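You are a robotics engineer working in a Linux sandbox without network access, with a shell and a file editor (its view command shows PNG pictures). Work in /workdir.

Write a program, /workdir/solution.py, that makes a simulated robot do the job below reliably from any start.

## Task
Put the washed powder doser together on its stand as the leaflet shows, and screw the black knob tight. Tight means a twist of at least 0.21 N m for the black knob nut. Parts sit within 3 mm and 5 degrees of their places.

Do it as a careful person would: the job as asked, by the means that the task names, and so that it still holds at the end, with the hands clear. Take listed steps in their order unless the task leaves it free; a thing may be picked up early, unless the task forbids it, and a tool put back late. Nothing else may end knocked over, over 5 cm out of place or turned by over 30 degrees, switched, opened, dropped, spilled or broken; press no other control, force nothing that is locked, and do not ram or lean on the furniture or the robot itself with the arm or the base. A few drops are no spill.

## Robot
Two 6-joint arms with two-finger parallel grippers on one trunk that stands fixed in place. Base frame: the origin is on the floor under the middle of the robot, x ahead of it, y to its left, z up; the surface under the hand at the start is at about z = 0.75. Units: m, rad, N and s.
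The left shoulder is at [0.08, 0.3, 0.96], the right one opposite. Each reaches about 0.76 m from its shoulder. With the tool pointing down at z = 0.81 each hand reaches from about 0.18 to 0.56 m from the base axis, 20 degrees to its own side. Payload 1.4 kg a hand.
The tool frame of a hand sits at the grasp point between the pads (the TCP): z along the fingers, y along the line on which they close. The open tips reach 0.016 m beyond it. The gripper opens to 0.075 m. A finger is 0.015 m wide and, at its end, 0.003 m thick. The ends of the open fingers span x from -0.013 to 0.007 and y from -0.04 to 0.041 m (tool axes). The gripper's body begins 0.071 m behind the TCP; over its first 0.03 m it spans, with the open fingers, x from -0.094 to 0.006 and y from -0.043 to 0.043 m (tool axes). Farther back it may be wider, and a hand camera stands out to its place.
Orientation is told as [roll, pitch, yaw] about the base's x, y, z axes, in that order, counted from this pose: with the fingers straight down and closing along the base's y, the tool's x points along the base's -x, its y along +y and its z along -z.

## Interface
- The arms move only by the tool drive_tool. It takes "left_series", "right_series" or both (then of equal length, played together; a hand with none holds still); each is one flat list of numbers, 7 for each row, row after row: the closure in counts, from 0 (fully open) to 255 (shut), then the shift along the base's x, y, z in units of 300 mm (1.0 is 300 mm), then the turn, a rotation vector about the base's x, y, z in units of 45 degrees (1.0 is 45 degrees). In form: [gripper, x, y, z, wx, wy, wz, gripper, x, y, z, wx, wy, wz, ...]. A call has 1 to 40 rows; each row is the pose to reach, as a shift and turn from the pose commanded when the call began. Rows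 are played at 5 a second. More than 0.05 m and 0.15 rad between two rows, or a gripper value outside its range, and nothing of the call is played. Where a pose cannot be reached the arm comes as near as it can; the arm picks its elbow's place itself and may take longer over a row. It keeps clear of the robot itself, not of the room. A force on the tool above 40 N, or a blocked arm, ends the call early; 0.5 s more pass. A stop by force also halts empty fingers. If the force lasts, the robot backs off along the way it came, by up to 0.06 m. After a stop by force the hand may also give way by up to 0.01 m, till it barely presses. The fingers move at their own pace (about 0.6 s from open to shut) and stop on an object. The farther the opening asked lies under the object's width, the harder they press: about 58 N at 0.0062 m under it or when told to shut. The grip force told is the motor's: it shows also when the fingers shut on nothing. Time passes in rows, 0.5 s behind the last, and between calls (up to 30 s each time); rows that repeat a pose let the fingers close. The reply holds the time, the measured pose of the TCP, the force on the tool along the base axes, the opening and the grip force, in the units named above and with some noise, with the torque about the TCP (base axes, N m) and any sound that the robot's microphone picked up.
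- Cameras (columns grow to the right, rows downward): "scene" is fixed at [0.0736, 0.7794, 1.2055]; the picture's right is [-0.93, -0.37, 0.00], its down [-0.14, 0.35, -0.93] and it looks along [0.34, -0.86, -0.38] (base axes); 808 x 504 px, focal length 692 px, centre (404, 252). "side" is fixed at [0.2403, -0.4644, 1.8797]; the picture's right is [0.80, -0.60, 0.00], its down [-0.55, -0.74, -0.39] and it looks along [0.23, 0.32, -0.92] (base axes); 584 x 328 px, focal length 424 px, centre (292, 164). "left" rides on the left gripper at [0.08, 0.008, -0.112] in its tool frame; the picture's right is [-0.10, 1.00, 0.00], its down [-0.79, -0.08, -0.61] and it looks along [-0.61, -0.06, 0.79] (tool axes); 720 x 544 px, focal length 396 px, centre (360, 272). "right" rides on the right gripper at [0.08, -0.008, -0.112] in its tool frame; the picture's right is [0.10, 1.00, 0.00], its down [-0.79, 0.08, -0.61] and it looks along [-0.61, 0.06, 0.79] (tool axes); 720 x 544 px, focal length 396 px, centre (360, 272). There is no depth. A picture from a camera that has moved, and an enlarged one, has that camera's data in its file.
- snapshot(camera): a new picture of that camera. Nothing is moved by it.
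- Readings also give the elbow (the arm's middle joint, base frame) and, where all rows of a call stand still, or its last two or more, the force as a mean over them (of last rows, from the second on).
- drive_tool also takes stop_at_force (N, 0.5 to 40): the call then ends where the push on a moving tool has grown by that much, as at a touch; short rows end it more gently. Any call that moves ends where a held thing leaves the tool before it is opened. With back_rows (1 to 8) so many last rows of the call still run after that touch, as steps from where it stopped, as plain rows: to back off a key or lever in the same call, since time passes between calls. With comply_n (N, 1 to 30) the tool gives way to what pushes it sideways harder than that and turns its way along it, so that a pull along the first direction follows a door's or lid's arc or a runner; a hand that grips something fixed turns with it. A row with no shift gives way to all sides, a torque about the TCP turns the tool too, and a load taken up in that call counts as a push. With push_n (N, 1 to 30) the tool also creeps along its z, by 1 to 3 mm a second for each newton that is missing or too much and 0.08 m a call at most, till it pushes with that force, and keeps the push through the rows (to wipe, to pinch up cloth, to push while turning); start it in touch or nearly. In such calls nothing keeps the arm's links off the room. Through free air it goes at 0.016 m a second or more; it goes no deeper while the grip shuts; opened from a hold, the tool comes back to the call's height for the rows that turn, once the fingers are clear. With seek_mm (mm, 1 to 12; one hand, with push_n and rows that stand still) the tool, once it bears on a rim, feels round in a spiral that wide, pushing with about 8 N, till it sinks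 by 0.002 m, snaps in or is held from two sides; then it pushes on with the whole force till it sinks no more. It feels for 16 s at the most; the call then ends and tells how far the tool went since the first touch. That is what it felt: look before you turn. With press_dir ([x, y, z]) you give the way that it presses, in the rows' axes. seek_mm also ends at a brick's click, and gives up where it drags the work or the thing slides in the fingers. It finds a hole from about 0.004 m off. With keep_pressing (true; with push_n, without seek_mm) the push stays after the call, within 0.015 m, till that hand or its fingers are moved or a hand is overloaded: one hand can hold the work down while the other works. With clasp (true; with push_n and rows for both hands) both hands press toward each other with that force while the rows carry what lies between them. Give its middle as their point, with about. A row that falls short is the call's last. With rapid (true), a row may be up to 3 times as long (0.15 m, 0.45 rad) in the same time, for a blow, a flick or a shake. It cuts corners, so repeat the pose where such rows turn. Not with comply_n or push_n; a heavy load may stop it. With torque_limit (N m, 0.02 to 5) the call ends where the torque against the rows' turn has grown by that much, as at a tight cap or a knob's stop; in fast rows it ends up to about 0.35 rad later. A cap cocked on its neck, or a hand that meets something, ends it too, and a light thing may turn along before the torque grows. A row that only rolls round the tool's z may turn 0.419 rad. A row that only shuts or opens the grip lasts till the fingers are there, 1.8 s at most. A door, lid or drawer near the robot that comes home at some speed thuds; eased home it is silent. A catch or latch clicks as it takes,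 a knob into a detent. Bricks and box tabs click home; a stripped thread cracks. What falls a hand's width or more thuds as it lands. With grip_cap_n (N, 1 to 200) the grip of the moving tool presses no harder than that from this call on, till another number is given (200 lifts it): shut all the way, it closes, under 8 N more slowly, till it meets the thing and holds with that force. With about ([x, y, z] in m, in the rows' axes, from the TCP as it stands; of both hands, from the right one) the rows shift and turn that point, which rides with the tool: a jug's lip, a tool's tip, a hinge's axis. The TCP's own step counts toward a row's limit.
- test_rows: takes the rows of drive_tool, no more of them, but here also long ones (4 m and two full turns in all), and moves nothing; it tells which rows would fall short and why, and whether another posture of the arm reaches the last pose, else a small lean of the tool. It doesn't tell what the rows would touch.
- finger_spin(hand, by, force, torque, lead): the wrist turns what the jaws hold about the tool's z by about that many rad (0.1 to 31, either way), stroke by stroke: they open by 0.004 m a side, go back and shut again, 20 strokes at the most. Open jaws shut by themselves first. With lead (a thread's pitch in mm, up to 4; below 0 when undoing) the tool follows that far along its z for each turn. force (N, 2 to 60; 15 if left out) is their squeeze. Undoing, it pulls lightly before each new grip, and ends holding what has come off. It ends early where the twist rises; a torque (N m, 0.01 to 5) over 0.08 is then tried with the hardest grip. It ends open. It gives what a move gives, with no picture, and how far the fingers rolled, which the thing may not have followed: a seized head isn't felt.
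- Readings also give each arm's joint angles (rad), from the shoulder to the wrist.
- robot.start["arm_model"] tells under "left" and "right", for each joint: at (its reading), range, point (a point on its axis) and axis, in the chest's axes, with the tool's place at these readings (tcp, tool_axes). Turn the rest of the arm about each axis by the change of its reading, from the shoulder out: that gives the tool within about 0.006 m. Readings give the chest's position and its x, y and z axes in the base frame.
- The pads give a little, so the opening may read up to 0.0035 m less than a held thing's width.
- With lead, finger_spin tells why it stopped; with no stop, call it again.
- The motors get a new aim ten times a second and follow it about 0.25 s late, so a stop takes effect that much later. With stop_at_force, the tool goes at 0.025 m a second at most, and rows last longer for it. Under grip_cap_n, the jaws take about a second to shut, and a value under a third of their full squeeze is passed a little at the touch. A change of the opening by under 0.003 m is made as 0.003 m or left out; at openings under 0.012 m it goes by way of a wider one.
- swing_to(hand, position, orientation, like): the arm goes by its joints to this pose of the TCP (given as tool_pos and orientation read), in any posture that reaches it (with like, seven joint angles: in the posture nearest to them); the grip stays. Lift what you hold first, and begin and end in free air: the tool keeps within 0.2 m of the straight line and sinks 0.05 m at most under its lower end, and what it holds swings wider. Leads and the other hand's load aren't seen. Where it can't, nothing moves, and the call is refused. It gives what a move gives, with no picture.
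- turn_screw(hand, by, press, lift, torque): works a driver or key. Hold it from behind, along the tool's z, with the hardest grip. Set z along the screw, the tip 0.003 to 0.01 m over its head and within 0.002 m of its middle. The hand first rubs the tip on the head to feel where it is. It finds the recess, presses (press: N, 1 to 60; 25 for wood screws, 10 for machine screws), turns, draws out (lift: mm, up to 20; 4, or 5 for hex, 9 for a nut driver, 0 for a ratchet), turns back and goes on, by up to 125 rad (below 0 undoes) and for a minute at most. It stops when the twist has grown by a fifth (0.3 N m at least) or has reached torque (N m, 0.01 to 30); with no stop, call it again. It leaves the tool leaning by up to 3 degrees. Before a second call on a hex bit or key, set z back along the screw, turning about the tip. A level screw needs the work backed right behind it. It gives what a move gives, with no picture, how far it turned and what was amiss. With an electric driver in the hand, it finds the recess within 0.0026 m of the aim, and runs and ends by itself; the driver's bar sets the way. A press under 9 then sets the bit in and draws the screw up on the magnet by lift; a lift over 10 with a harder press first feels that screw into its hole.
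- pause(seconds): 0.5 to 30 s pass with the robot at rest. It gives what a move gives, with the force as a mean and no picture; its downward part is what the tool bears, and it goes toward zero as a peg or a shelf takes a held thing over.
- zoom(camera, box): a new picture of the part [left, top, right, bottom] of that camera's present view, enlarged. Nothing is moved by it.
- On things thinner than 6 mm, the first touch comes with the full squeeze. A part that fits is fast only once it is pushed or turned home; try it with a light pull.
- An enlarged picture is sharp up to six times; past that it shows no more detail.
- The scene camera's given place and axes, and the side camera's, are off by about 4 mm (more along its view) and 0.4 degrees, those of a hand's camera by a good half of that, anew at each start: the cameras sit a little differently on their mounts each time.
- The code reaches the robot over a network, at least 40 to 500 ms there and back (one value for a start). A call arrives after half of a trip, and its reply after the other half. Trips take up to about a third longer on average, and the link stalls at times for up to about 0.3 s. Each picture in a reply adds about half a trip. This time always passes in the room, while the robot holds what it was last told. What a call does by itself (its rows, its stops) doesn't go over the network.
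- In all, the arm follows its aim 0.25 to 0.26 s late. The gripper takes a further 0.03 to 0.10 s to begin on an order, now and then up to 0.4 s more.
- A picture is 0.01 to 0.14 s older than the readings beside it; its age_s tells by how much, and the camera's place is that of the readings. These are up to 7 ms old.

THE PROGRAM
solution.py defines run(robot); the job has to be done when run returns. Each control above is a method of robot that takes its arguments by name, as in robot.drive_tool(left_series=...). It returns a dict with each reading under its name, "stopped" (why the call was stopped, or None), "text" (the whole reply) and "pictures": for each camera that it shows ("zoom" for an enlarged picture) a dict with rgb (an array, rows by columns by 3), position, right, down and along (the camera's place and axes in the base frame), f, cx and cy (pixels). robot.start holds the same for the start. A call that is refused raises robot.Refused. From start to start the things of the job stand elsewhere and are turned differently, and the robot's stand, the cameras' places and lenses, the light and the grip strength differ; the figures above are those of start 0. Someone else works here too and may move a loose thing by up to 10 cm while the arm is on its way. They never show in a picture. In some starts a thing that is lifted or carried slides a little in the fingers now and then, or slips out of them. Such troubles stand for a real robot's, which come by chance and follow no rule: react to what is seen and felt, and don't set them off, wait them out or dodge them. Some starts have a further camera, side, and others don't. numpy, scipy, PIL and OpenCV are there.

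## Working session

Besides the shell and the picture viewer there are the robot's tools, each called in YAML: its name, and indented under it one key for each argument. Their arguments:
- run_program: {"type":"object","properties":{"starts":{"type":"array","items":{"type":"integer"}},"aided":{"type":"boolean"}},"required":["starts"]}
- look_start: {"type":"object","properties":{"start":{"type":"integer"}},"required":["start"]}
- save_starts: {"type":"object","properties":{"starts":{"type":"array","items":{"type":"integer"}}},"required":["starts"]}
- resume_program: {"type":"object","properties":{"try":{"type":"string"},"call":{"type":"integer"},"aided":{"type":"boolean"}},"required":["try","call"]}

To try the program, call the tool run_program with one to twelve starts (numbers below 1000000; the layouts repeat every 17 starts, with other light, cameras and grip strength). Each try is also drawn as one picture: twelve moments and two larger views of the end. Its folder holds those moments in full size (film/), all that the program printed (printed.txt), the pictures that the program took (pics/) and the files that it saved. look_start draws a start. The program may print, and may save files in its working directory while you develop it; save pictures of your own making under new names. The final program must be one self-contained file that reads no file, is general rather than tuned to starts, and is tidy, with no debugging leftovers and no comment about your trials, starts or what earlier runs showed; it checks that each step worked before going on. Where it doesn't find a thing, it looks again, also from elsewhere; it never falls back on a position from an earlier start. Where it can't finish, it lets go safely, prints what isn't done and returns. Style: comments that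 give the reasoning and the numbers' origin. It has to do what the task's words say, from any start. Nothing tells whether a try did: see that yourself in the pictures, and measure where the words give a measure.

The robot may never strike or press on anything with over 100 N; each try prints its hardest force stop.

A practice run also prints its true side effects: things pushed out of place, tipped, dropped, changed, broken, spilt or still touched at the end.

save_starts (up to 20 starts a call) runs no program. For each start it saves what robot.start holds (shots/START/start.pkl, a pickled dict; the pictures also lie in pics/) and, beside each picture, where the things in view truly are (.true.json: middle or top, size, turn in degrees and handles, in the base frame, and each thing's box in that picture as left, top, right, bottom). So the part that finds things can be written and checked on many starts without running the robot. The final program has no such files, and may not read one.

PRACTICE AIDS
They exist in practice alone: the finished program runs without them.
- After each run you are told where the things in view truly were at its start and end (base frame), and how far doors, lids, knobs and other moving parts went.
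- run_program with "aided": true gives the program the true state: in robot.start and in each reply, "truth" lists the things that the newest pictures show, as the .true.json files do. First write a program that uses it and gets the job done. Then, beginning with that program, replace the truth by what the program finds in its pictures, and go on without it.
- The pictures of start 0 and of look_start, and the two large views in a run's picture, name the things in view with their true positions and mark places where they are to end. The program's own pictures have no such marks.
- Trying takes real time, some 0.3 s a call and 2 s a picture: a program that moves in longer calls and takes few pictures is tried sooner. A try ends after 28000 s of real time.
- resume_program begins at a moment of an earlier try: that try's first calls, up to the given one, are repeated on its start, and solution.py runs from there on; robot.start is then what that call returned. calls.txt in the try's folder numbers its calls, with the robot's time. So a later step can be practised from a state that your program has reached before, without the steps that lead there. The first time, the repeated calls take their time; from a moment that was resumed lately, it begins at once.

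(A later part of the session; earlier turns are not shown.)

```bash
cd /workdir && ls -la . src dev runs | head -80 && cat src/1_shapes.py
```

```text
.:
total 36
drwxr-xr-x  8 agent agent 4096 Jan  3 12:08 .
drwxr-xr-x 22 root  root  4096 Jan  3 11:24 ..
drwxr-xr-x  2 agent agent 4096 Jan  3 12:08 dev
drwxr-xr-x  2 agent agent 4096 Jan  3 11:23 pics
drwxr-xr-x 10 agent agent 4096 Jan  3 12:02 runs
drwxr-xr-x 19 agent agent 4096 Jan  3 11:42 shots
-rw-r--r--  1 agent agent 1174 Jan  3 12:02 solution.py
drwxr-xr-x  2 agent agent 4096 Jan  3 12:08 src
drwxr-xr-x  3 agent agent 4096 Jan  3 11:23 start0

dev:
total 64
drwxr-xr-x 2 agent agent 4096 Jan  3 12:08 .
drwxr-xr-x 8 agent agent 4096 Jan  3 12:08 ..
-rw-r--r-- 1 agent agent  626 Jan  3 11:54 a1.py
-rw-r--r-- 1 agent agent 1472 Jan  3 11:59 a2.py
-rw-r--r-- 1 agent agent 2245 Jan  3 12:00 a3.py
-rw-r--r-- 1 agent agent 1392 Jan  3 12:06 a4.py
-rw-r--r-- 1 agent agent  877 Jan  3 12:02 g1.py
-rw-r--r-- 1 agent agent 1137 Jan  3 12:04 g2.py
-rw-r--r-- 1 agent agent 1509 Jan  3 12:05 g3.py
-rw-r--r-- 1 agent agent 1534 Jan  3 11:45 kin0.py
-rw-r--r-- 1 agent agent 1601 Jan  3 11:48 m1.py
-rw-r--r-- 1 agent agent  627 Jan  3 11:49 m2.py
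-rw-r--r-- 1 agent agent 8531 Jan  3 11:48 meas.py
-rw-r--r-- 1 agent agent  864 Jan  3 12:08 t1.py

runs:
total 40
drwxr-xr-x 10 agent agent 4096 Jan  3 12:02 .
drwxr-xr-x  8 agent agent 4096 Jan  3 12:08 ..
drwxr-xr-x  4 agent agent 4096 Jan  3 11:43 002_start1
drwxr-xr-x  4 agent agent 4096 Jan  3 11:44 003_start0
drwxr-xr-x  4 agent agent 4096 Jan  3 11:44 003_start2
drwxr-xr-x  4 agent agent 4096 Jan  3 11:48 004_start5
drwxr-xr-x  4 agent agent 4096 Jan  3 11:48 004_start6
drwxr-xr-x  4 agent agent 4096 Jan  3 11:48 004_start7
drwxr-xr-x  4 agent agent 4096 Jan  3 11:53 005_start0
drwxr-xr-x  4 agent agent 4096 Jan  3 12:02 006_start8

src:
total 40
drwxr-xr-x 2 agent agent  4096 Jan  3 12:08 .
drwxr-xr-x 8 agent agent  4096 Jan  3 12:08 ..
-rw-r--r-- 1 agent agent 15225 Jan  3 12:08 1_shapes.py
-rw-r--r-- 1 agent agent 15175 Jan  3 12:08 2_vision.py
"""Put the powder doser together on its stand and screw the black knob tight.

The leaflet's order is: spout, white wear plate, blue wheel, three cups, yellow top plate,
hopper, knob.  The fits have about 0.25 mm of play and 1 mm chamfers, while the arms' readings
are millimetres and degrees off.  So all is done by sight: models of the parts are fitted to the
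edges in the hand cameras' pictures, one hand watching while the other one puts a part in.

Units are m, rad and N, except in the parts' drawings, which are in mm.  A pose is a 4 x 4 matrix.
"""
import itertools

import cv2
import numpy as np
from scipy.spatial import ConvexHull

MM = 1e-3
DEG = np.pi / 180
TABLE = 0.75                       # the table's height; the arms are calibrated to agree with it
UP = np.array([0.0, 0.0, 1.0])
DOWN = np.diag([-1.0, 1.0, -1.0])  # the tool's axes at orientation [0, 0, 0]


class Trouble(Exception):
    """A step could not be done."""


# ---------------------------------------------------------------------------------------- poses

def turn(vector):
    return cv2.Rodrigues(np.asarray(vector, float))[0]


def turn_vector(R):
    """Inverse of turn(); cv2's own rounds tiny turns to zero."""
    axis = np.array([R[2, 1] - R[1, 2], R[0, 2] - R[2, 0], R[1, 0] - R[0, 1]]) / 2
    sine, cosine = np.linalg.norm(axis), (np.trace(R) - 1) / 2
    if sine < 1e-4:
        return axis if cosine > 0 else cv2.Rodrigues(np.ascontiguousarray(R))[0].ravel()
    return axis / sine * np.arctan2(sine, cosine)


def pose(position=(0, 0, 0), R=None):
    T = np.eye(4)
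    T[:3, 3] = position
    if R is not None:
        T[:3, :3] = R
    return T


def upright(position, yaw=0.0):
    return pose(position, turn(UP * yaw))


def inverse(T):
    return pose(-T[:3, :3].T @ T[:3, 3], T[:3, :3].T)


def apply(T, points):
    return points @ T[:3, :3].T + T[:3, 3]


def shifted(T, shift):
    return pose(T[:3, 3] + shift, T[:3, :3])


def nudged(T, step):
    """T shifted by step[:3] and turned about its own origin by step[3:], both in base axes."""
    return pose(T[:3, 3] + step[:3], turn(step[3:]) @ T[:3, :3])


def step_between(start, end):
    return np.r_[end[:3, 3] - start[:3, 3], turn_vector(end[:3, :3] @ start[:3, :3].T)]


def yaw_of(T):
    return np.arctan2(T[1, 0], T[0, 0])


def lean_of(T):
    return np.arccos(np.clip(T[2, 2], -1, 1))


def wrapped(angle, period=2 * np.pi):
    return (angle + period / 2) % period - period / 2


def heading(azimuth):
    return np.array([np.cos(azimuth), np.sin(azimuth), 0.0])


def tool_axes(azimuth, tilt):
    """Fingers closing level, pointing toward azimuth and tilted up from straight down."""
    return turn(UP * azimuth) @ turn([0, -tilt, 0]) @ DOWN


def cross(a, b):
    """np.cross along the last axis, without its overhead."""
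    return a[..., [1, 2, 0]] * b[..., [2, 0, 1]] - a[..., [2, 0, 1]] * b[..., [1, 2, 0]]


# --------------------------------------------------------------------------------------- shapes

class Shape:
    """A solid made of upright turned pieces, bores through them, and convex blocks.

    A turned piece or bore is (x, y, [(z, radius), ...]); a block is a list of corners.
    The solid's visible edges are its rings, its boxes' edges, the given lines and its outline.
    """
    PITCH = 0.5 * MM  # spacing of the points kept along an edge

    def __init__(self, turned=(), bores=(), boxes=(), blocks=(), lines=()):
        cones, runs = [], []
        for sign, pieces in ((1, turned), (-1, bores)):
            for x, y, profile in pieces:
                cones += [(x, y, z0, z1, r0, r1, sign / MM)
                          for (z0, r0), (z1, r1) in zip(profile, profile[1:]) if z1 > z0]
                runs += [self.ring(x * MM, y * MM, z * MM, r * MM) for z, r in profile]
        self.cones = np.array(cones, float).reshape(-1, 7) * MM
        blocks, lines = list(blocks), list(lines)
        for low, high in boxes:
            corners = np.array(list(itertools.product(*zip(low, high))))
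            blocks.append(corners)
            lines += [(a, b) for a, b in itertools.combinations(corners, 2) if np.sum(a != b) == 1]
        self.blocks = [np.unique(ConvexHull(np.array(b) * MM).equations.round(7), axis=0) for b in blocks]
        self.runs = runs + [self.line(np.array(a) * MM, np.array(b) * MM) for a, b in lines]
        corners = [np.array(b) * MM for b in blocks] + [points for points, _ in self.runs]
        low, high = np.vstack(corners).min(0), np.vstack(corners).max(0)
        self.middle, self.extent, self.height = (low + high) / 2, np.linalg.norm(high - low) / 2, high[2]

    @classmethod
    def ring(cls, x, y, z, radius):
        count = int(2 * np.pi * radius / cls.PITCH)
        angle = np.arange(count) * 2 * np.pi / count
        c, s = np.cos(angle), np.sin(angle)
        return np.c_[x + radius * c, y + radius * s, z + 0 * c], np.c_[-s, c, 0 * c]

    @classmethod
    def line(cls, a, b):
        length = np.linalg.norm(b - a)
        count = max(1, int(length / cls.PITCH))
        return a + np.outer((np.arange(count) + 0.5) / count, b - a), np.tile((b - a) / length, (count, 1))

    def edges(self, eye, spacing):
        """Points and tangents on all edges as they lie for this eye, hidden ones included."""
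        runs = list(self.runs)
        for x, y, z0, z1, r0, r1, sign in self.cones:
            if sign < 0 or z1 - z0 < 3 * MM:
                continue
            away = np.hypot(eye[0] - x, eye[1] - y)
            grazing = (r0 + (r1 - r0) / (z1 - z0) * (eye[2] - z0)) / max(away, MM)
            if abs(grazing) < 1:
                for side in (-1, 1):
                    out = heading(np.arctan2(eye[1] - y, eye[0] - x) + side * np.arccos(grazing))
                    runs.append(self.line([x, y, z0] + r0 * out, [x, y, z1] + r1 * out))
        stride = max(1, round(spacing / self.PITCH))
        return tuple(np.vstack([run[k][stride // 2::stride] for run in runs]) for k in (0, 1))

    def thickness(self, points, eye):
        """How much of the solid lies between each point and the eye."""
        way = eye - points
        length = np.linalg.norm(way, axis=1)
        way = way / length[:, None]
        way[np.abs(way) < 1e-9] = 1e-9
        total = np.zeros(len(points))
        if len(self.cones):
            x, y, z0, z1, r0, r1, sign = self.cones.T[:, :, None]
            (px, py, pz), (dx, dy, dz) = points.T, way.T
            slope = (r1 - r0) / (z1 - z0)
            radius, growth = r0 + slope * (pz - z0), slope * dz
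            a = dx * dx + dy * dy - growth ** 2
            a[np.abs(a) < 1e-12] = 1e-12
            b = (px - x) * dx + (py - y) * dy - radius * growth
            root = np.sqrt(np.maximum(b * b - a * ((px - x) ** 2 + (py - y) ** 2 - radius ** 2), 0))
            first, last = -b / a - root / np.abs(a), -b / a + root / np.abs(a)
            # A ray steeper than the cone's flank stays inside it toward the cone's wide end.
            enter = np.where(a > 0, first, np.where(growth > 0, last, -np.inf))
            leave = np.where(a > 0, last, np.where(growth > 0, np.inf, first))
            ends = (z0 - pz) / dz, (z1 - pz) / dz
            enter = np.maximum(np.maximum(enter, np.minimum(*ends)), 0)
            leave = np.minimum(np.minimum(leave, np.maximum(*ends)), length)
            total += (sign * np.maximum(leave - enter, 0)).sum(0)
        for planes in self.blocks:
            rate = way @ planes[:, :3].T
            rate[np.abs(rate) < 1e-9] = 1e-9
            reach = -(points @ planes[:, :3].T + planes[:, 3] + 1e-6) / rate
            enter = np.maximum(np.where(rate < 0, reach, 0).max(1), 0)
            leave = np.minimum(np.where(rate > 0, reach, np.inf).min(1), length)
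            total += np.maximum(leave - enter, 0)
        return total

    def clearance(self, points):
        """Least distance of the points from the solid with its bores filled; below 0 inside."""
        least = np.inf
        outer = self.cones[self.cones[:, 6] > 0]
        if len(outer):
            x, y, z0, z1, r0, r1, _ = outer.T[:, :, None]
            px, py, pz = points.T
            aside = np.hypot(px - x, py - y) - (r0 + (r1 - r0) * np.clip((pz - z0) / (z1 - z0), 0, 1))
            above = np.maximum(z0 - pz, pz - z1)
            least = (np.hypot(np.maximum(aside, 0), np.maximum(above, 0))
                     + np.minimum(np.maximum(aside, above), 0)).min()
        for planes in self.blocks:
            least = min(least, (points @ planes[:, :3].T + planes[:, 3]).max(1).min())
        return least


def chamfered_bore(x, y, radius, low, high, chamfer=1.0):
    return x, y, [(low, radius + chamfer), (low + chamfer, radius), (high - chamfer, radius),
                  (high, radius + chamfer)]


# The drawings were measured by fitting them to enlarged pictures (good to about 0.1 mm).
# A part's origin is the middle of its underside.  The stand's is the foot of its spindle, with
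# x to the right and y to the rear as the leaflet shows it.
STAND_HEIGHT = 85 * MM
CUP_HOLES = [(0.0, -40.0), (34.64, 20.0), (-34.64, 20.0)]  # on a circle of 40 mm, one in front
STAND = Shape(
    turned=[(0, 0, [(0, 5), (56.1, 5), (57.5, 3.6)]),
            (-86, 40, [(0, 9), (45.5, 9), (45.5, 4), (58, 4), (59.3, 2.7)]),
            (86, 40, [(0, 9), (45.5, 9), (45.5, 3.7), (62.5, 3.7)])],
    bores=[chamfered_bore(0, -40, 12.25, -8, 0)],
    boxes=[((-102, -70, -8), (102, 70, 0)),
           ((-102, -60, -85), (-94, 60, -8)), ((94, -60, -85), (102, 60, -8))])


class Kind:
    """A kind of part: its shape, how it is held and how it goes onto the stand (all in mm).

    face:   height and radii of rings on its top, by which it is looked for
    grips:  radius of the round that is gripped, height of the fingertips, top of that round
    seat:   where its origin ends up on the stand
    entry:  how far above the seat it first meets what it fits on or in
    period: the turn after which it looks the same; None if it is round
    """

    def __init__(self, name, shape, face, grips, seat, entry, period=None):
        self.name, self.shape, self.period = name, shape, period
        self.face = face[0] * MM, np.array(face[1]) * MM
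        self.grips, self.seat, self.entry = np.array(grips) * MM, np.array(seat) * MM, entry * MM


SPOUT = Kind(
    "outlet spout",
    Shape(turned=[(0, 0, [(0, 10.7), (1.3, 12), (36, 12), (36, 17), (43, 17), (44, 16)])],
          bores=[(0, 0, [(0, 10), (34, 10), (44, 11.9)])]),
    face=(44, [11.9, 16.5]), grips=[(17, 32, 43)], seat=(0, -40, -36), entry=36)
WHITE = Kind(
    "white wear plate",
    Shape(turned=[(0, 0, [(0, 64), (8, 64), (8, 12), (28.6, 12), (30, 10.6)])],
          bores=[(0, 0, [(0, 5.25), (30, 5.25)]), chamfered_bore(0, -40, 17.45, 0, 8)]),
    face=(8, [64]), grips=[(12, 11.5, 28)], seat=(0, 0, 0), entry=57.5, period=2 * np.pi)
WHEEL = Kind(
    "blue cup wheel",
    Shape(turned=[(0, 0, [(0, 62), (12, 62), (12, 18), (23.4, 18)])],
          bores=[(0, 0, [(0, 12.2), (23.4, 12.2)])] + [chamfered_bore(*c, 13.25, 0, 12) for c in CUP_HOLES]),
    face=(12, [62]), grips=[(18, 13.5, 23.4)], seat=(0, 0, 8), entry=22, period=2 * np.pi / 3)
CUP = Kind(
    "measuring cup",
    Shape(turned=[(0, 0, [(0, 11.6), (1.4, 13), (11.6, 13), (11.6, 16), (23.6, 16), (23.6, 13),
                          (33.8, 13), (35.2, 11.6)])],
          bores=[(0, 0, [(0, 10.25), (35.2, 10.25)])]),
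    face=(35.2, [10.25, 12.3]), grips=[(16, 13.5, 23.6), (13, 25, 33.8)], seat=(0, 0, 8.4), entry=11.6)
YELLOW = Kind(
    "yellow top plate",
    Shape(turned=[(0, 0, [(0, 62), (12, 62), (12, 14), (28, 14)])],
          bores=[(0, 0, [(0, 5.2), (28, 5.2)])] + [chamfered_bore(*c, 13.35, 0, 12, 1.2) for c in CUP_HOLES]),
    face=(12, [62]), grips=[(14, 14.5, 28)], seat=(0, 0, 32), entry=25.5, period=2 * np.pi / 3)
HOPPER = Kind(
    "powder hopper",
    Shape(turned=[(0, 0, [(6, 15.5), (18, 15.5), (52, 36), (82, 36)])],
          bores=[(0, 0, [(52, 34.8), (82, 34.8)])] + [chamfered_bore(x, 0, 4.25, 0, 6, 0.85) for x in (-86, 86)],
          boxes=[((-100, -18, 0), (100, 18, 6))]),
    face=(82, [35.4]), grips=[(36, 50, 82)], seat=(0, 40, 45.5), entry=17, period=np.pi)
KNOB = Kind(
    "black knob nut",
    Shape(turned=[(0, 0, [(0, 8.6), (9, 8.6), (9, 15.8), (21, 15.8), (22, 14.8)])],
          bores=[(0, 0, [(0, 4.1), (22, 4.1)])]),
    face=(22, [15.3]), grips=[(16, 5, 21), (16, 9, 21)], seat=(86, 40, 51.5), entry=11)
KINDS = [SPOUT, WHITE, WHEEL, CUP, YELLOW, HOPPER, KNOB]


# The hand, in its tool frame (mm), from the robot's data and from pictures of it.  Each finger
# is a triangular plate, straight on the camera's side (+x) and thickening toward its root.
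FULLY_OPEN = 75 * MM
FINGER_SECTIONS = [(16, -5, 3), (-12, -28, 7), (-54, -75, 24), (-71, -94, 26)]  # z, far x, thickness
FINGER_BACK = 7                                                                # near x
FINGERTIP = np.array([FINGER_BACK, 0, 16]) * MM  # the lowest corner when the tool is tilted
HAND_BOXES = [((-94, -43, -85), (8, 43, -54)),     # slides
              ((-74, -30, -200), (-14, 30, -85)),  # motors
              ((-14, -9, -128), (80, 9, -117))]    # the camera's stalk
CAMERA_CUBE = [(89 + dx, y, -121 + dz) for y in (-20, 20) for dx, dz in ((16, 2), (-2, 16), (-16, -2), (2, -16))]


def finger_blocks(opening, margin=0.0):
    blocks = []
    for side in (-1, 1):
        sections = [[(x, side * (opening / MM / 2 + y), z + margin * (z > 0))
                     for x in (far - margin, FINGER_BACK + margin) for y in (-margin / 2, thick + margin)]
                    for z, far, thick in FINGER_SECTIONS]
        blocks += [a + b for a, b in zip(sections, sections[1:])]
    return blocks


def hand_shape(opening):
    """What the hand hides in a picture, with a margin for its own uncertain place."""
    boxes = [list(itertools.product(*zip(*box))) for box in HAND_BOXES[:2]]
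    return Shape(blocks=finger_blocks(opening, margin=1.5) + boxes)


def hand_points(opening):
    """Points along the hand's edges, for keeping it clear of things."""
    points = []
    boxes = [list(itertools.product(*zip(*box))) for box in HAND_BOXES]
    for blocks, pitch in ((finger_blocks(opening), 6), (boxes + [CAMERA_CUBE], 16)):
        for corners in blocks:
            for a, b in itertools.combinations(np.array(corners, float), 2):
                points.append(np.linspace(a, b, 2 + int(np.linalg.norm(b - a) / pitch)))
    points = np.vstack(points)
    return points[np.unique((points / 3).round(), axis=0, return_index=True)[1]] * MM


def finger_outline(opening):
    """The fingers' outline as their own camera sees it, averaged over many camera mountings."""
    lines = []
    for side in (-1, 1):
        y = opening / MM / 2
        for path in ([(-9.4, y, 9), (-19.1, y, -3), (-26.5, y, -15), (-34.8, y, -27)],
                     [(7.3, y + 3, 9), (7.3, y + 5.2, -3), (7.3, y + 6.9, -13), (7.3, y + 11.8, -25),
                      (7.3, y + 17.7, -39), (7.3, y + 23.4, -53)],
                     [(5.3, y, 14.3), (-2.7, y, 14.3)], [(6.3, y + 0.5, 14.6), (6.3, y + 2.5, 14.6)]):
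            path = np.array(path) * [1, side, 1]
            lines += list(zip(path, path[1:]))
    return Shape(lines=lines)
```

```bash
cd /workdir && cat src/2_vision.py && cat dev/kin0.py && cat dev/t1.py
```

```text
# --------------------------------------------------------------------------------------- vision

class Frame:
    """A pose.  With a covariance (of a step as in nudged()) fit() may change it."""

    def __init__(self, T, covariance=None):
        self.T = T
        self.expect(T, covariance)

    def expect(self, T, covariance):
        self.T, self.prior, self.covariance = T, T, covariance


def spread(level, height, lean, yaw):
    """The covariance of a pose from its four kinds of standard deviation."""
    return np.diag(np.array([level, level, height, lean, lean, yaw]) ** 2)


class Body:
    """A shape in a frame; several can share one, as the cups share the wheel's."""

    def __init__(self, shape, frame, offset=np.eye(4), kind=None):
        self.shape, self.frame, self.offset, self.kind = shape, frame, offset, kind

    @property
    def T(self):
        return self.frame.T @ self.offset

    @property
    def middle(self):
        return apply(self.T, self.shape.middle)


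class View:
    """A picture and the frame of its camera (x right, y down, z along the view)."""

    def __init__(self, picture, frame):
        self.frame, self.rgb = frame, picture["rgb"]
        self.f, self.centre = picture["f"], np.array([picture["cx"], picture["cy"]]) - 0.5
        self.size = np.array(self.rgb.shape[1::-1])
        # The square root evens out the contrast of edges on dark and on bright things.
        self.image = cv2.GaussianBlur(16 * np.sqrt(self.rgb.astype(np.float32) + 4), (0, 0), 0.8)
        self.slopes = [cv2.Sobel(self.image, cv2.CV_32F, *axis, scale=1 / 8) for axis in ((1, 0), (0, 1))]
        self.strength = np.sqrt(sum((s * s).sum(2) for s in self.slopes))
        self.noise = max(0.7, float(np.percentile(self.strength[::3, ::3], 30)))
        self.maps = {}

    @property
    def eye(self):
        return self.frame.T[:3, 3]

    def project(self, points):
        local = (points - self.eye) @ self.frame.T[:3, :3]
        return self.centre + self.f * local[..., :2] / np.maximum(local[..., 2:], MM)

    def shows(self, pixels, border=4):
        return np.all((pixels > border) & (pixels < self.size - 1 - border), axis=-1)

    def scale(self, point):
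        """Pixels per metre at a point."""
        return self.f / max((point - self.eye) @ self.frame.T[:3, 2], 0.05)

    def normals(self, points, tangents):
        """The points' pixels, the edges' normals there, and how long the tangents look."""
        pixels = self.project(points)
        along = (self.project(points + 1e-4 * tangents) - pixels) / 1e-4
        length = np.maximum(np.linalg.norm(along, axis=-1), 1e-9)
        return pixels, along[..., ::-1] * [1, -1] / length[..., None], length

    def nearest_edges(self, pixels, normals, reach):
        """Distance along each normal to the nearest clear edge within reach; nan without one."""
        steps = np.arange(-reach - 1, reach + 1.01, 0.5)
        profile = 0
        for aside in (-2, -1, 0, 1, 2):
            grid = (pixels + aside * normals[:, ::-1] * [1, -1])[:, None] + normals[:, None] * steps[:, None]
            profile = profile + cv2.remap(self.image, grid.astype(np.float32), None, cv2.INTER_LINEAR,
                                          borderMode=cv2.BORDER_REPLICATE) / 5
        slope = np.linalg.norm(profile[:, 2:] - profile[:, :-2], axis=2)
        before, here, after, steps = slope[:, :-2], slope[:, 1:-1], slope[:, 2:], steps[2:-2]
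        merit = ((here > before) & (here >= after) & (here > 1.5 + 1.3 * self.noise)) \
            * np.minimum(here, 12) * np.exp(-0.5 * (steps / (0.6 * reach)) ** 2)
        best = np.arange(len(pixels)), merit.argmax(1)
        between = 0.25 * (before - after)[best] / np.minimum((before - 2 * here + after)[best], -1e-6)
        return np.where(merit[best] > 0, steps[best[1]] + between, np.nan)

    def direction_map(self, blur):
        """Thinned edges as (cos, sin) of twice their direction, smeared over blur pixels."""
        if blur not in self.maps:
            dx, dy = self.slopes
            cos2, sin2 = (dx * dx - dy * dy).sum(2), 2 * (dx * dy).sum(2)
            angle = np.arctan2(sin2, cos2) / 2
            u, v = np.meshgrid(*(np.arange(n, dtype=np.float32) for n in self.size))
            crest = np.ones(angle.shape, bool)
            for side in (-1, 1):
                crest &= self.strength >= cv2.remap(self.strength, u + side * np.cos(angle),
                                                    v + side * np.sin(angle), cv2.INTER_LINEAR)
            weight = crest / (self.strength ** 2 + (1.5 + 2.5 * self.noise) ** 2)
            self.maps[blur] = 2.5 * blur * cv2.GaussianBlur(np.dstack([cos2 * weight, sin2 * weight]), (0, 0), blur)
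        return self.maps[blur]

    def agreement(self, pixels, normals, blur):
        """For each pixel: 1 on an edge with that normal, about 0 on plain or speckled ground."""
        u, v = np.moveaxis(np.clip(pixels + 0.5, 0, self.size - 1).astype(np.int32), -1, 0)
        found = self.direction_map(blur)[v, u]
        nx, ny = np.moveaxis(normals, -1, 0)
        return np.clip(found[..., 0] * (nx * nx - ny * ny) + found[..., 1] * 2 * nx * ny, -0.5, 1) * self.shows(pixels)

    def colour(self, points):
        u, v = np.clip(self.project(points) + 0.5, 0, self.size - 1).astype(int).T
        return np.median(self.rgb[v, u], axis=0)


def unhidden(points, eye, bodies):
    free = np.ones(len(points), bool)
    for body in bodies:
        if free.any():
            to_body = inverse(body.T)
            free[free] = body.shape.thickness(apply(to_body, points[free]), apply(to_body, eye)) < 0.3 * MM
    return free


def visible_edges(view, body, scene, pixels_apart=4):
    """Points and tangents, in the body's own axes, on those of its edges that the view shows."""
    T = body.T
    points, tangents = body.shape.edges(apply(inverse(T), view.eye), pixels_apart / view.scale(body.middle))
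    keep = view.shows(view.project(apply(T, points)))
    keep[keep] = unhidden(apply(T, points[keep]), view.eye, [body] + [b for b in scene if b is not body])
    return points[keep], tangents[keep]


def fit(views, bodies, scene=(), reaches=(6, 4, 3, 2, 2)):
    """Move the free frames of cameras and bodies till the bodies' edges lie on the pictures'.

    Bodies in scene only hide things.  Each round looks for edges within its reach (pixels) and
    takes robust least-squares steps.  Returns for each body the share of its edge points that
    lie within a pixel of an edge, and their number.
    """
    frames = list({id(x.frame): x.frame for x in [*views, *bodies] if x.frame.covariance is not None}.values())
    column = {id(frame): slice(6 * k, 6 * k + 6) for k, frame in enumerate(frames)}
    prior = np.zeros((6 * len(frames),) * 2)
    for frame in frames:
        prior[column[id(frame)], column[id(frame)]] = np.linalg.inv(frame.covariance)
    scene = list(bodies) + [b for b in scene if b not in bodies]
    for number, reach in enumerate(reaches):
        if number % 3 == 0:
            seen = [(view, body, *visible_edges(view, body, scene)) for view in views for body in bodies]
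        rows, misses, weights = [np.zeros((0, len(prior)))], [[]], [[]]
        tally = {body: np.zeros(2) for body in bodies}
        for view, body, points, tangents in seen:
            if not len(points):
                continue
            points = apply(body.T, points)
            pixels, normals, length = view.normals(points, tangents @ body.T[:3, :3].T)
            weight = np.clip(length / view.scale(body.middle), 0.2, 1)  # foreshortened edges crowd
            miss = view.nearest_edges(pixels, normals, reach)
            tally[body] += weight[np.abs(miss) < 1].sum(), weight.sum()
            R = view.frame.T[:3, :3]
            local = (points - view.eye) @ R
            pull = np.c_[normals, -(normals * local[:, :2]).sum(1) / local[:, 2]] @ R.T * view.f / local[:, 2:]
            row = np.zeros((len(points), len(prior)))
            for frame, sign in ((body.frame, 1), (view.frame, -1)):
                if id(frame) in column:
                    row[:, column[id(frame)]] += sign * np.c_[pull, cross(points - frame.T[:3, 3], pull)]
            found = np.isfinite(miss)
            rows.append(row[found])
            misses.append(miss[found])
            weights.append(weight[found])
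        if not frames:
            continue
        J, miss, weight = np.vstack(rows), np.concatenate(misses), np.concatenate(weights)
        home = np.concatenate([step_between(frame.T, frame.prior) for frame in frames])
        step = np.zeros(len(prior))
        for _ in range(6):
            # A point counts as good to a pixel or more, since its neighbours' errors are alike.
            w = weight / (1 + ((miss - J @ step) / (0.3 * reach)) ** 2) ** 2 / (0.5 * reach) ** 2
            normal = J.T @ (J * w[:, None]) + prior
            step = np.linalg.solve(normal, J.T @ (w * miss) + prior @ home)
        posterior = np.linalg.inv(normal)
        for frame in frames:
            frame.T = nudged(frame.T, step[column[id(frame)]])
            frame.posterior = posterior[column[id(frame)], column[id(frame)]]
    return {body: (hits / max(count, 1), count) for body, (hits, count) in tally.items()}


def grid(*ranges):
    """All combinations of steps; each range is (reach to either side, step), or 0 for none."""
    axes = [np.arange(-round(r[0] / r[1]), round(r[0] / r[1]) + 1) * r[1] if r else [0.0] for r in ranges]
    return np.stack(np.meshgrid(*axes, indexing="ij"), -1).reshape(-1, len(axes))


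def slide(views, body, scene, shifts, tolerance, turns=((0, 0, 0),), most=160):
    """Try a body at all these shifts and turns and leave it where it matches the edges best.

    tolerance (m) is how far off an edge may be.  Returns the mean agreement there.
    """
    start, best = body.frame.T, (-1.0, body.frame.T)
    for vector in turns:
        body.frame.T = nudged(start, np.r_[0, 0, 0, vector])
        score, count = np.zeros(len(shifts)), 0
        for view in views:
            points, tangents = visible_edges(view, body, scene)
            stride = 1 + len(points) // most
            points = apply(body.T, points[::stride])
            _, normals, _ = view.normals(points, tangents[::stride] @ body.T[:3, :3].T)
            blur = float(2 ** np.round(np.log2(np.clip(tolerance * view.scale(body.middle), 1, 8))))
            pixels = view.project(shifts[:, None] + points)
            score += view.agreement(pixels, normals, blur).sum(1)
            count += len(points)
        score /= count + 10  # a few stray points are no match
        if score.max() > best[0]:
            best = score.max(), shifted(body.frame.T, shifts[score.argmax()])
    body.frame.T = best[1]
    return best[0]


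def peaks(places, scores, apart, most, least):
    """The best places, no two nearer to each other than apart."""
    scores, found = scores.copy(), []
    while len(found) < most and len(scores) and scores.max() > least:
        found.append(scores.argmax())
        scores[np.linalg.norm(places - places[found[-1]], axis=1) < apart] = -1
    return found


def ring_places(view, kind, scene, places):
    """Those places on the table where the view shows rings like the ones on a part's top."""
    height, radii = kind.face
    places = places[view.shows(view.project(places + UP * height), border=-20)]
    scale = view.scale(places.mean(0)) if len(places) else 0
    around = np.array([heading(a) for a in np.arange(20) * np.pi / 10])
    scores = np.zeros(len(places))
    for radius in radii:
        pixels, normals, _ = view.normals((places[:, None] + UP * height + radius * around).astype(np.float32),
                                          cross(UP, around).astype(np.float32))
        scores += view.agreement(pixels, normals, 1.0 if scale < 1500 else 2.0).mean(1) / len(radii)
    found = places[peaks(places, scores, max(radii), 7 if max(radii) < 0.03 else 3, 0.25)]
    return found[unhidden(found + UP * (height + MM), view.eye, scene)]


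def looks_like(kind, view, body, scene):
    """Whether the colour of a part's top suits its kind, by a wide margin for tinted light."""
    height, radii = kind.face
    radius = {WHITE: 60 * MM, WHEEL: 58 * MM, YELLOW: 58 * MM, KNOB: 10 * MM}.get(kind)
    if radius is None:
        return True
    points = apply(body.T, Shape.ring(0, 0, height, radius)[0][::4])
    points = points[view.shows(view.project(points)) & unhidden(points, view.eye, scene)]
    if len(points) < 5:
        return False
    red, green, blue = view.colour(points)
    return {WHITE: min(red, green, blue) > max(90, 0.6 * max(red, green, blue)),
            WHEEL: blue > 1.5 * red and blue > 1.15 * green,
            YELLOW: red > 1.5 * blue,
            KNOB: max(red, green, blue) < 115}[kind]


def match_on_table(views, kind, T, scene, reach, any_yaw):
    """Fit a part that stands on the table within reach of pose T.  Returns it and how well it fits."""
    body = Body(kind.shape, Frame(T), kind=kind)
    if kind.period and any_yaw:
        turns = np.outer(np.arange(0, kind.period, 4 * DEG), UP)
        slide(views, body, scene, grid((reach, reach / 2), (reach, reach / 2), 0), 2 * MM, turns, most=400)
    step = max(reach / 8, 0.75 * MM)
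    slide(views, body, scene, grid((reach, step), (reach, step), (2 * MM, MM)), step)
    x, y = body.T[:2, 3]
    found = body.T
    body.frame.expect(upright([x, y, TABLE], yaw_of(found)), spread(5 * MM, 2 * MM, 0.6 * DEG, 8 * DEG))
    body.frame.T = found
    share, count = fit(views, [body], scene, reaches=(4, 3, 2, 2))[body]
    body.frame.covariance = None
    if count < 25 or not any(looks_like(kind, view, body, scene) for view in views):
        share = 0.0
    return body, share


def find_stand(view, scene):
    """The stand's pose for a camera whose own pose may still be 6 degrees off, or None.

    Its top and posts are tried all over the table, turned up to 45 degrees from facing the robot.
    """
    places = grid((0.2, 6 * MM), (0.42, 6 * MM), 0) + [0.58, 0, TABLE + STAND_HEIGHT]
    places = places[view.shows(view.project(places))]
    if not len(places):
        return None
    middle = places[np.linalg.norm(view.project(places) - view.size * [0.5, 0.25], axis=1).argmin()]
    guesses = []
    for yaw in np.arange(-135, -44, 4) * DEG:
        body = Body(STAND, Frame(upright(middle, yaw)))
        points, tangents = visible_edges(view, body, (), pixels_apart=14)
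        R = body.T[:3, :3]
        _, normals, _ = view.normals(middle + points @ R.T, tangents @ R.T)
        scores = view.agreement(view.project(places[:, None] + points @ R.T), normals, 4.0).mean(1)
        guesses += [(scores[k], upright(places[k], yaw)) for k in peaks(places, scores, 0.015, 2, 0.05)]
    best = 0.55, None
    for _, T in sorted(guesses, key=lambda guess: -guess[0])[:10]:
        body = Body(STAND, Frame(T, spread(0.03, 0.03, 5 * DEG, 10 * DEG)))
        share, count = fit([view], [body], scene, reaches=(20, 16, 12, 12, 9, 9, 6, 6, 4, 3, 2, 2))[body]
        if share > best[0] and count > 150 and lean_of(body.T) < 12 * DEG:
            best = share, body.T
    return best[1]


import numpy as np, pickle
from scipy.spatial.transform import Rotation as Rot
from scipy.optimize import least_squares
S=pickle.load(open('/workdir/shots/0/start.pkl','rb'))
IDX=[0,1,3,4,5,6]
def rv(v): return Rot.from_rotvec(v).as_matrix()
class Arm:
    def __init__(s,start,hand):
        m=start['arm_model'][hand]; c=np.array(start['chest position'])
        s.at=np.array(m['at'])[IDX]; s.rng=np.array(m['range'])[IDX]
        s.pt=np.array(m['point'])[IDX]+c; s.ax=np.array(m['axis'])[IDX]; s.ax/=np.linalg.norm(s.ax,axis=1)[:,None]
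        s.p0=np.array(m['tcp'])+c; s.R0=np.array(m['tool_axes']).T
    def fk(s,q):
        R=np.eye(3);t=np.zeros(3)
        for i in range(6):
            Ri=rv(s.ax[i]*(q[i]-s.at[i])); t=t+R@(s.pt[i]-Ri@s.pt[i]); R=R@Ri
        return R@s.p0+t,R@s.R0
    def ik(s,p,R,q0=None):
        def f(q):
            a,B=s.fk(q); return np.r_[a-p,0.2*Rot.from_matrix(B@R.T).as_rotvec()]
        r=least_squares(f,s.at if q0 is None else q0,bounds=(s.rng[:,0],s.rng[:,1]))
        return r.x,np.linalg.norm(r.fun)
DOWN=np.diag([-1.,1,-1])
if __name__=='__main__':
    a=Arm(S,'right')
    print(a.R0)
    for z in (0.76,0.78,0.84,0.88,0.92,0.96,1.0):
        row=[]
        for tilt in (0,10,20,30,40,50,60,75,90):
            R=rv([0,-np.radians(tilt),0])@DOWN
            lo,hi=0.42,0.85
            for _ in range(9):
                m=(lo+hi)/2
                if a.ik(np.array([0.06+m,-0.3,z]),R)[1]<5e-4: lo=m
                else: hi=m
            row.append(round(lo,3))
        print(z,row)
import pickle,time,glob
exec(open('../src/1_shapes.py').read());exec(open('../src/2_vision.py').read())
np.set_printoptions(suppress=True,precision=1,linewidth=200)
def cam(c):
    u,_,v=np.linalg.svd(np.array([c['right'],c['down'],c['along']]).T);return pose(c['position'],u@v)
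LOG=pickle.load(open('../runs/005_start0/log.pkl','rb'))
print(len(hand_points(.05)))
k=0
for tag,n,cp,cR,r in LOG:
    if tag!='pic': last=r;continue
    k+=1
    if k%3: continue
    a,b,c=last[n+'_orientation'];F=pose(last[n+'_tool_pos'],turn([0,0,c])@turn([0,b,0])@turn([a,0,0])@DOWN)
    t=time.time();v=View(r['pictures'][n],Frame(cam(r['pictures'][n])));hand=Body(hand_shape(.075),Frame(F))
    T=find_stand(v,[hand]);print(n,None if T is None else (T[:3,3]*1000,yaw_of(T)/DEG,lean_of(T)/DEG),time.time()-t,v.noise)
    b=Body(STAND,Frame(T));print(fit([v],[b],[hand],(2,))[b])
```

View /workdir/start0/pics/000_scene.png

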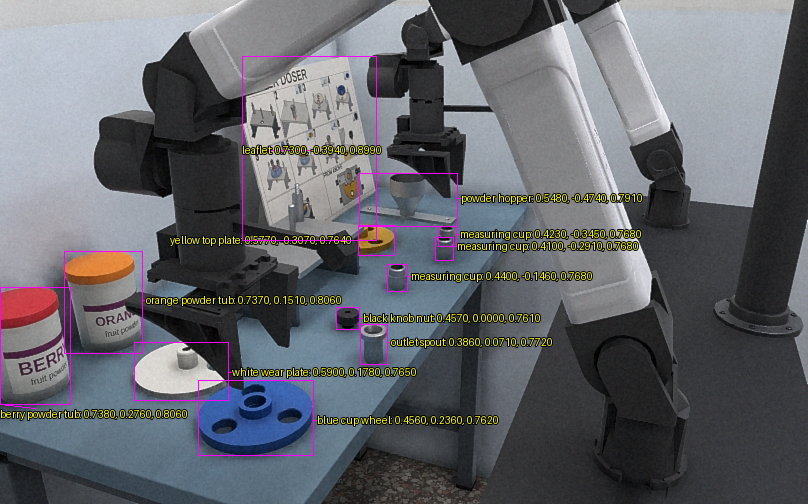

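```bash
cd /workdir && ls runs/005_start0 runs/005_start0/pics | head -60; cat solution.py; python3 - <<'E'
import pickle,json,glob,numpy as np
S=pickle.load(open('shots/0/start.pkl','rb'))
print(S.keys())
print(S['arm_model']['right'])
for s in range(17):
    T={}
    for f in glob.glob(f'shots/{s}/pics/*.true.json'):
        d=json.load(open(f))
        if s==0 and 'scene' in f: print(d)
        L=d if isinstance(d,list) else d.get('things',d)
        for t in L: T[t['name']]=t
    print(s,[(k[:14],[round(x,3) for x in (v.get('middle') or v.get('top'))[:2]]) for k,v in sorted(T.items())])
E
```

```text
runs/005_start0:
calls.txt
film
film.png
log.pkl
pics
printed.txt
solution.py

runs/005_start0/pics:
000_left.json
000_left.png
000_right.json
000_right.png
000_scene.json
000_scene.png
000_side.json
000_side.png
133_right.json
133_right.png
136_right.json
136_right.png
138_right.json
138_right.png
140_right.json
140_right.png
142_right.json
142_right.png
145_right.json
145_right.png
147_right.json
147_right.png
149_right.json
149_right.png
151_right.json
151_right.png
153_right.json
153_right.png
156_right.json
156_right.png
158_right.json
158_right.png
160_right.json
160_right.png
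162_right.json
162_right.png
166_left.json
166_left.png
168_left.json
168_left.png
170_left.json
170_left.png
172_left.json
172_left.png
174_left.json
174_left.png
177_left.json
177_left.png
179_left.json
179_left.png
import numpy as np, pickle
from scipy.spatial.transform import Rotation as Rot
DOWN=np.diag([-1.,1,-1])
def rv(v): return Rot.from_rotvec(v).as_matrix()
def proj(c,p):
    d=np.array(p)-np.array(c['position']); z=d@np.array(c['along'])
    return c['cx']+c['f']*(d@np.array(c['right']))/z, c['cy']+c['f']*(d@np.array(c['down']))/z, z
def run(robot):
    LOG=[];c=robot.start['pictures']['scene']
    look=np.array([.42,.3,1.0])-c['position'];az=np.arctan2(look[1],look[0])+np.pi/2;el=np.arcsin(-look[2]/np.linalg.norm(look))
    for k,(yaw,g) in enumerate(((0,0),(-np.pi/2,0),(-np.pi/2,150))):
        O=rv([0,0,az])@rv([-el,0,0])@rv([0,0,yaw])
        try: r=robot.swing_to(hand='left',position=[.42,.3,.96],orientation=Rot.from_matrix(O).as_euler('xyz').tolist())
        except robot.Refused as e: print(e);continue
        r=robot.drive_tool(left_series=[g,0,0,0,0,0,0]*5)
        u,v,z=proj(c,np.array([.42,.3,.96])+O@np.array([0.02,0,.1]));h=.15*c['f']/z
        LOG.append((r,robot.zoom(camera='scene',box=[int(u-h*1.6),int(v-h),int(u+h*1.6),int(v+h)])['pictures']['zoom'],robot.snapshot(camera='left')['pictures']['left']))
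    pickle.dump(LOG,open('log.pkl','wb'))
dict_keys(['stopped', 'text', 'clock', 'left_tool_pos', 'left_orientation', 'left_ft_force', 'left_wrist_torque', 'left_gripper_width', 'left_grip_force', 'left_joint angles', 'left_elbow', 'right_tool_pos', 'right_orientation', 'right_ft_force', 'right_wrist_torque', 'right_gripper_width', 'right_grip_force', 'right_joint angles', 'right_elbow', 'chest position', 'chest axes', 'pictures', 'arm_model'])
{'at': [0.00576, 0.46373, 0.0, 1.63014, 1.03079, 1.58406, -0.00628], 'range': [[-2.58309, 3.01942], [-1.53589, 2.05949], [0.0, 0.0], [0.03491, 3.05433], [-1.53589, 1.53589], [0.03491, 3.10669], [-2.05949, 2.05949]], 'point': [[0.06, -0.3, -0.0409], [0.08, -0.2999, 0.0], [0.08, -0.2999, 0.0], [0.1981, -0.2992, 0.2361], [0.4403, -0.2978, 0.1657], [0.4811, -0.2976, 0.0924], [0.4422, -0.2983, 0.0565]], 'axis': [[0.0, 0.0, 1.0], [-0.0057, 1.0, 0.0], [0.0, 0.0, 0.0], [-0.0057, 1.0, 0.0], [-0.0057, 1.0, 0.0], [-0.9998, -0.0057, -0.0171], [0.0172, -0.0132, -0.9998]], 'slides': [False, False, False, False, False, False, False], 'tcp': [0.4004, -0.3005, -0.0753], 'tool_axes': [[-0.9998, -0.012, -0.0171], [-0.0117, 0.9998, -0.0134], [0.0172, -0.0132, -0.9998]]}
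{'time_s': 0.0, 'things': [{'name': 'outlet spout', 'centre': [0.386, 0.071, 0.772], 'size': [0.034, 0.034, 0.044], 'yaw': -69.0, 'tilt': 0, 'foot_top_z': [0.75, 0.794], 'box': [360, 324, 387, 364]}, {'name': 'white wear plate', 'centre': [0.59, 0.178, 0.765], 'size': [0.128, 0.128, 0.03], 'yaw': -64.0, 'tilt': 0, 'foot_top_z': [0.75, 0.78], 'box': [134, 342, 228, 400]}, {'name': 'blue cup wheel', 'centre': [0.456, 0.236, 0.762], 'size': [0.124, 0.124, 0.023], 'yaw': -83.0, 'tilt': 0, 'foot_top_z': [0.75, 0.773], 'box': [198, 380, 313, 455]}, {'name': 'measuring cup', 'centre': [0.44, -0.146, 0.768], 'size': [0.032, 0.032, 0.035], 'yaw': -95.0, 'tilt': 0, 'foot_top_z': [0.75, 0.785], 'box': [387, 264, 407, 291]}, {'name': 'measuring cup', 'centre': [0.41, -0.291, 0.768], 'size': [0.032, 0.032, 0.035], 'yaw': -80.0, 'tilt': 0, 'foot_top_z': [0.75, 0.785], 'box': [435, 237, 453, 260]}, {'name': 'measuring cup', 'centre': [0.423, -0.345, 0.768], 'size': [0.032, 0.032, 0.035], 'yaw': -77.0, 'tilt': 0, 'foot_top_z': [0.75, 0.785], 'box': [438, 226, 456, 246]}, {'name': 'yellow top plate', 'centre': [0.577, -0.307, 0.764], 'size': [0.124, 0.124, 0.028], 'yaw': -113.0, 'tilt': 0, 'foot_top_z': [0.75, 0.778], 'box': [358, 225, 394, 255]}, {'name': 'powder hopper', 'centre': [0.548, -0.474, 0.791], 'size': [0.2, 0.073, 0.082], 'yaw': -2.0, 'tilt': 0, 'foot_top_z': [0.75, 0.832], 'box': [359, 173, 457, 226]}, {'name': 'black knob nut', 'centre': [0.457, 0.0, 0.761], 'size': [0.032, 0.032, 0.022], 'yaw': 116.0, 'tilt': 0, 'foot_top_z': [0.75, 0.772], 'box': [336, 307, 359, 329]}, {'name': 'leaflet', 'centre': [0.73, -0.394, 0.899], 'size': [0.42, 0.105, 0.298], 'yaw': -91.0, 'tilt': 0, 'foot_top_z': [0.75, 1.048], 'box': [242, 56, 376, 240]}, {'name': 'berry powder tub', 'centre':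 [0.738, 0.276, 0.806], 'size': [0.084, 0.084, 0.112], 'yaw': -94.0, 'tilt': 0, 'foot_top_z': [0.75, 0.862], 'box': [0, 287, 70, 404]}, {'name': 'orange powder tub', 'centre': [0.737, 0.151, 0.806], 'size': [0.084, 0.084, 0.112], 'yaw': -106.0, 'tilt': 0, 'foot_top_z': [0.75, 0.862], 'box': [64, 251, 142, 353]}]}Traceback (most recent call last):
  File "<stdin>", line 12, in <module>
TypeError: 'NoneType' object is not subscriptable
```

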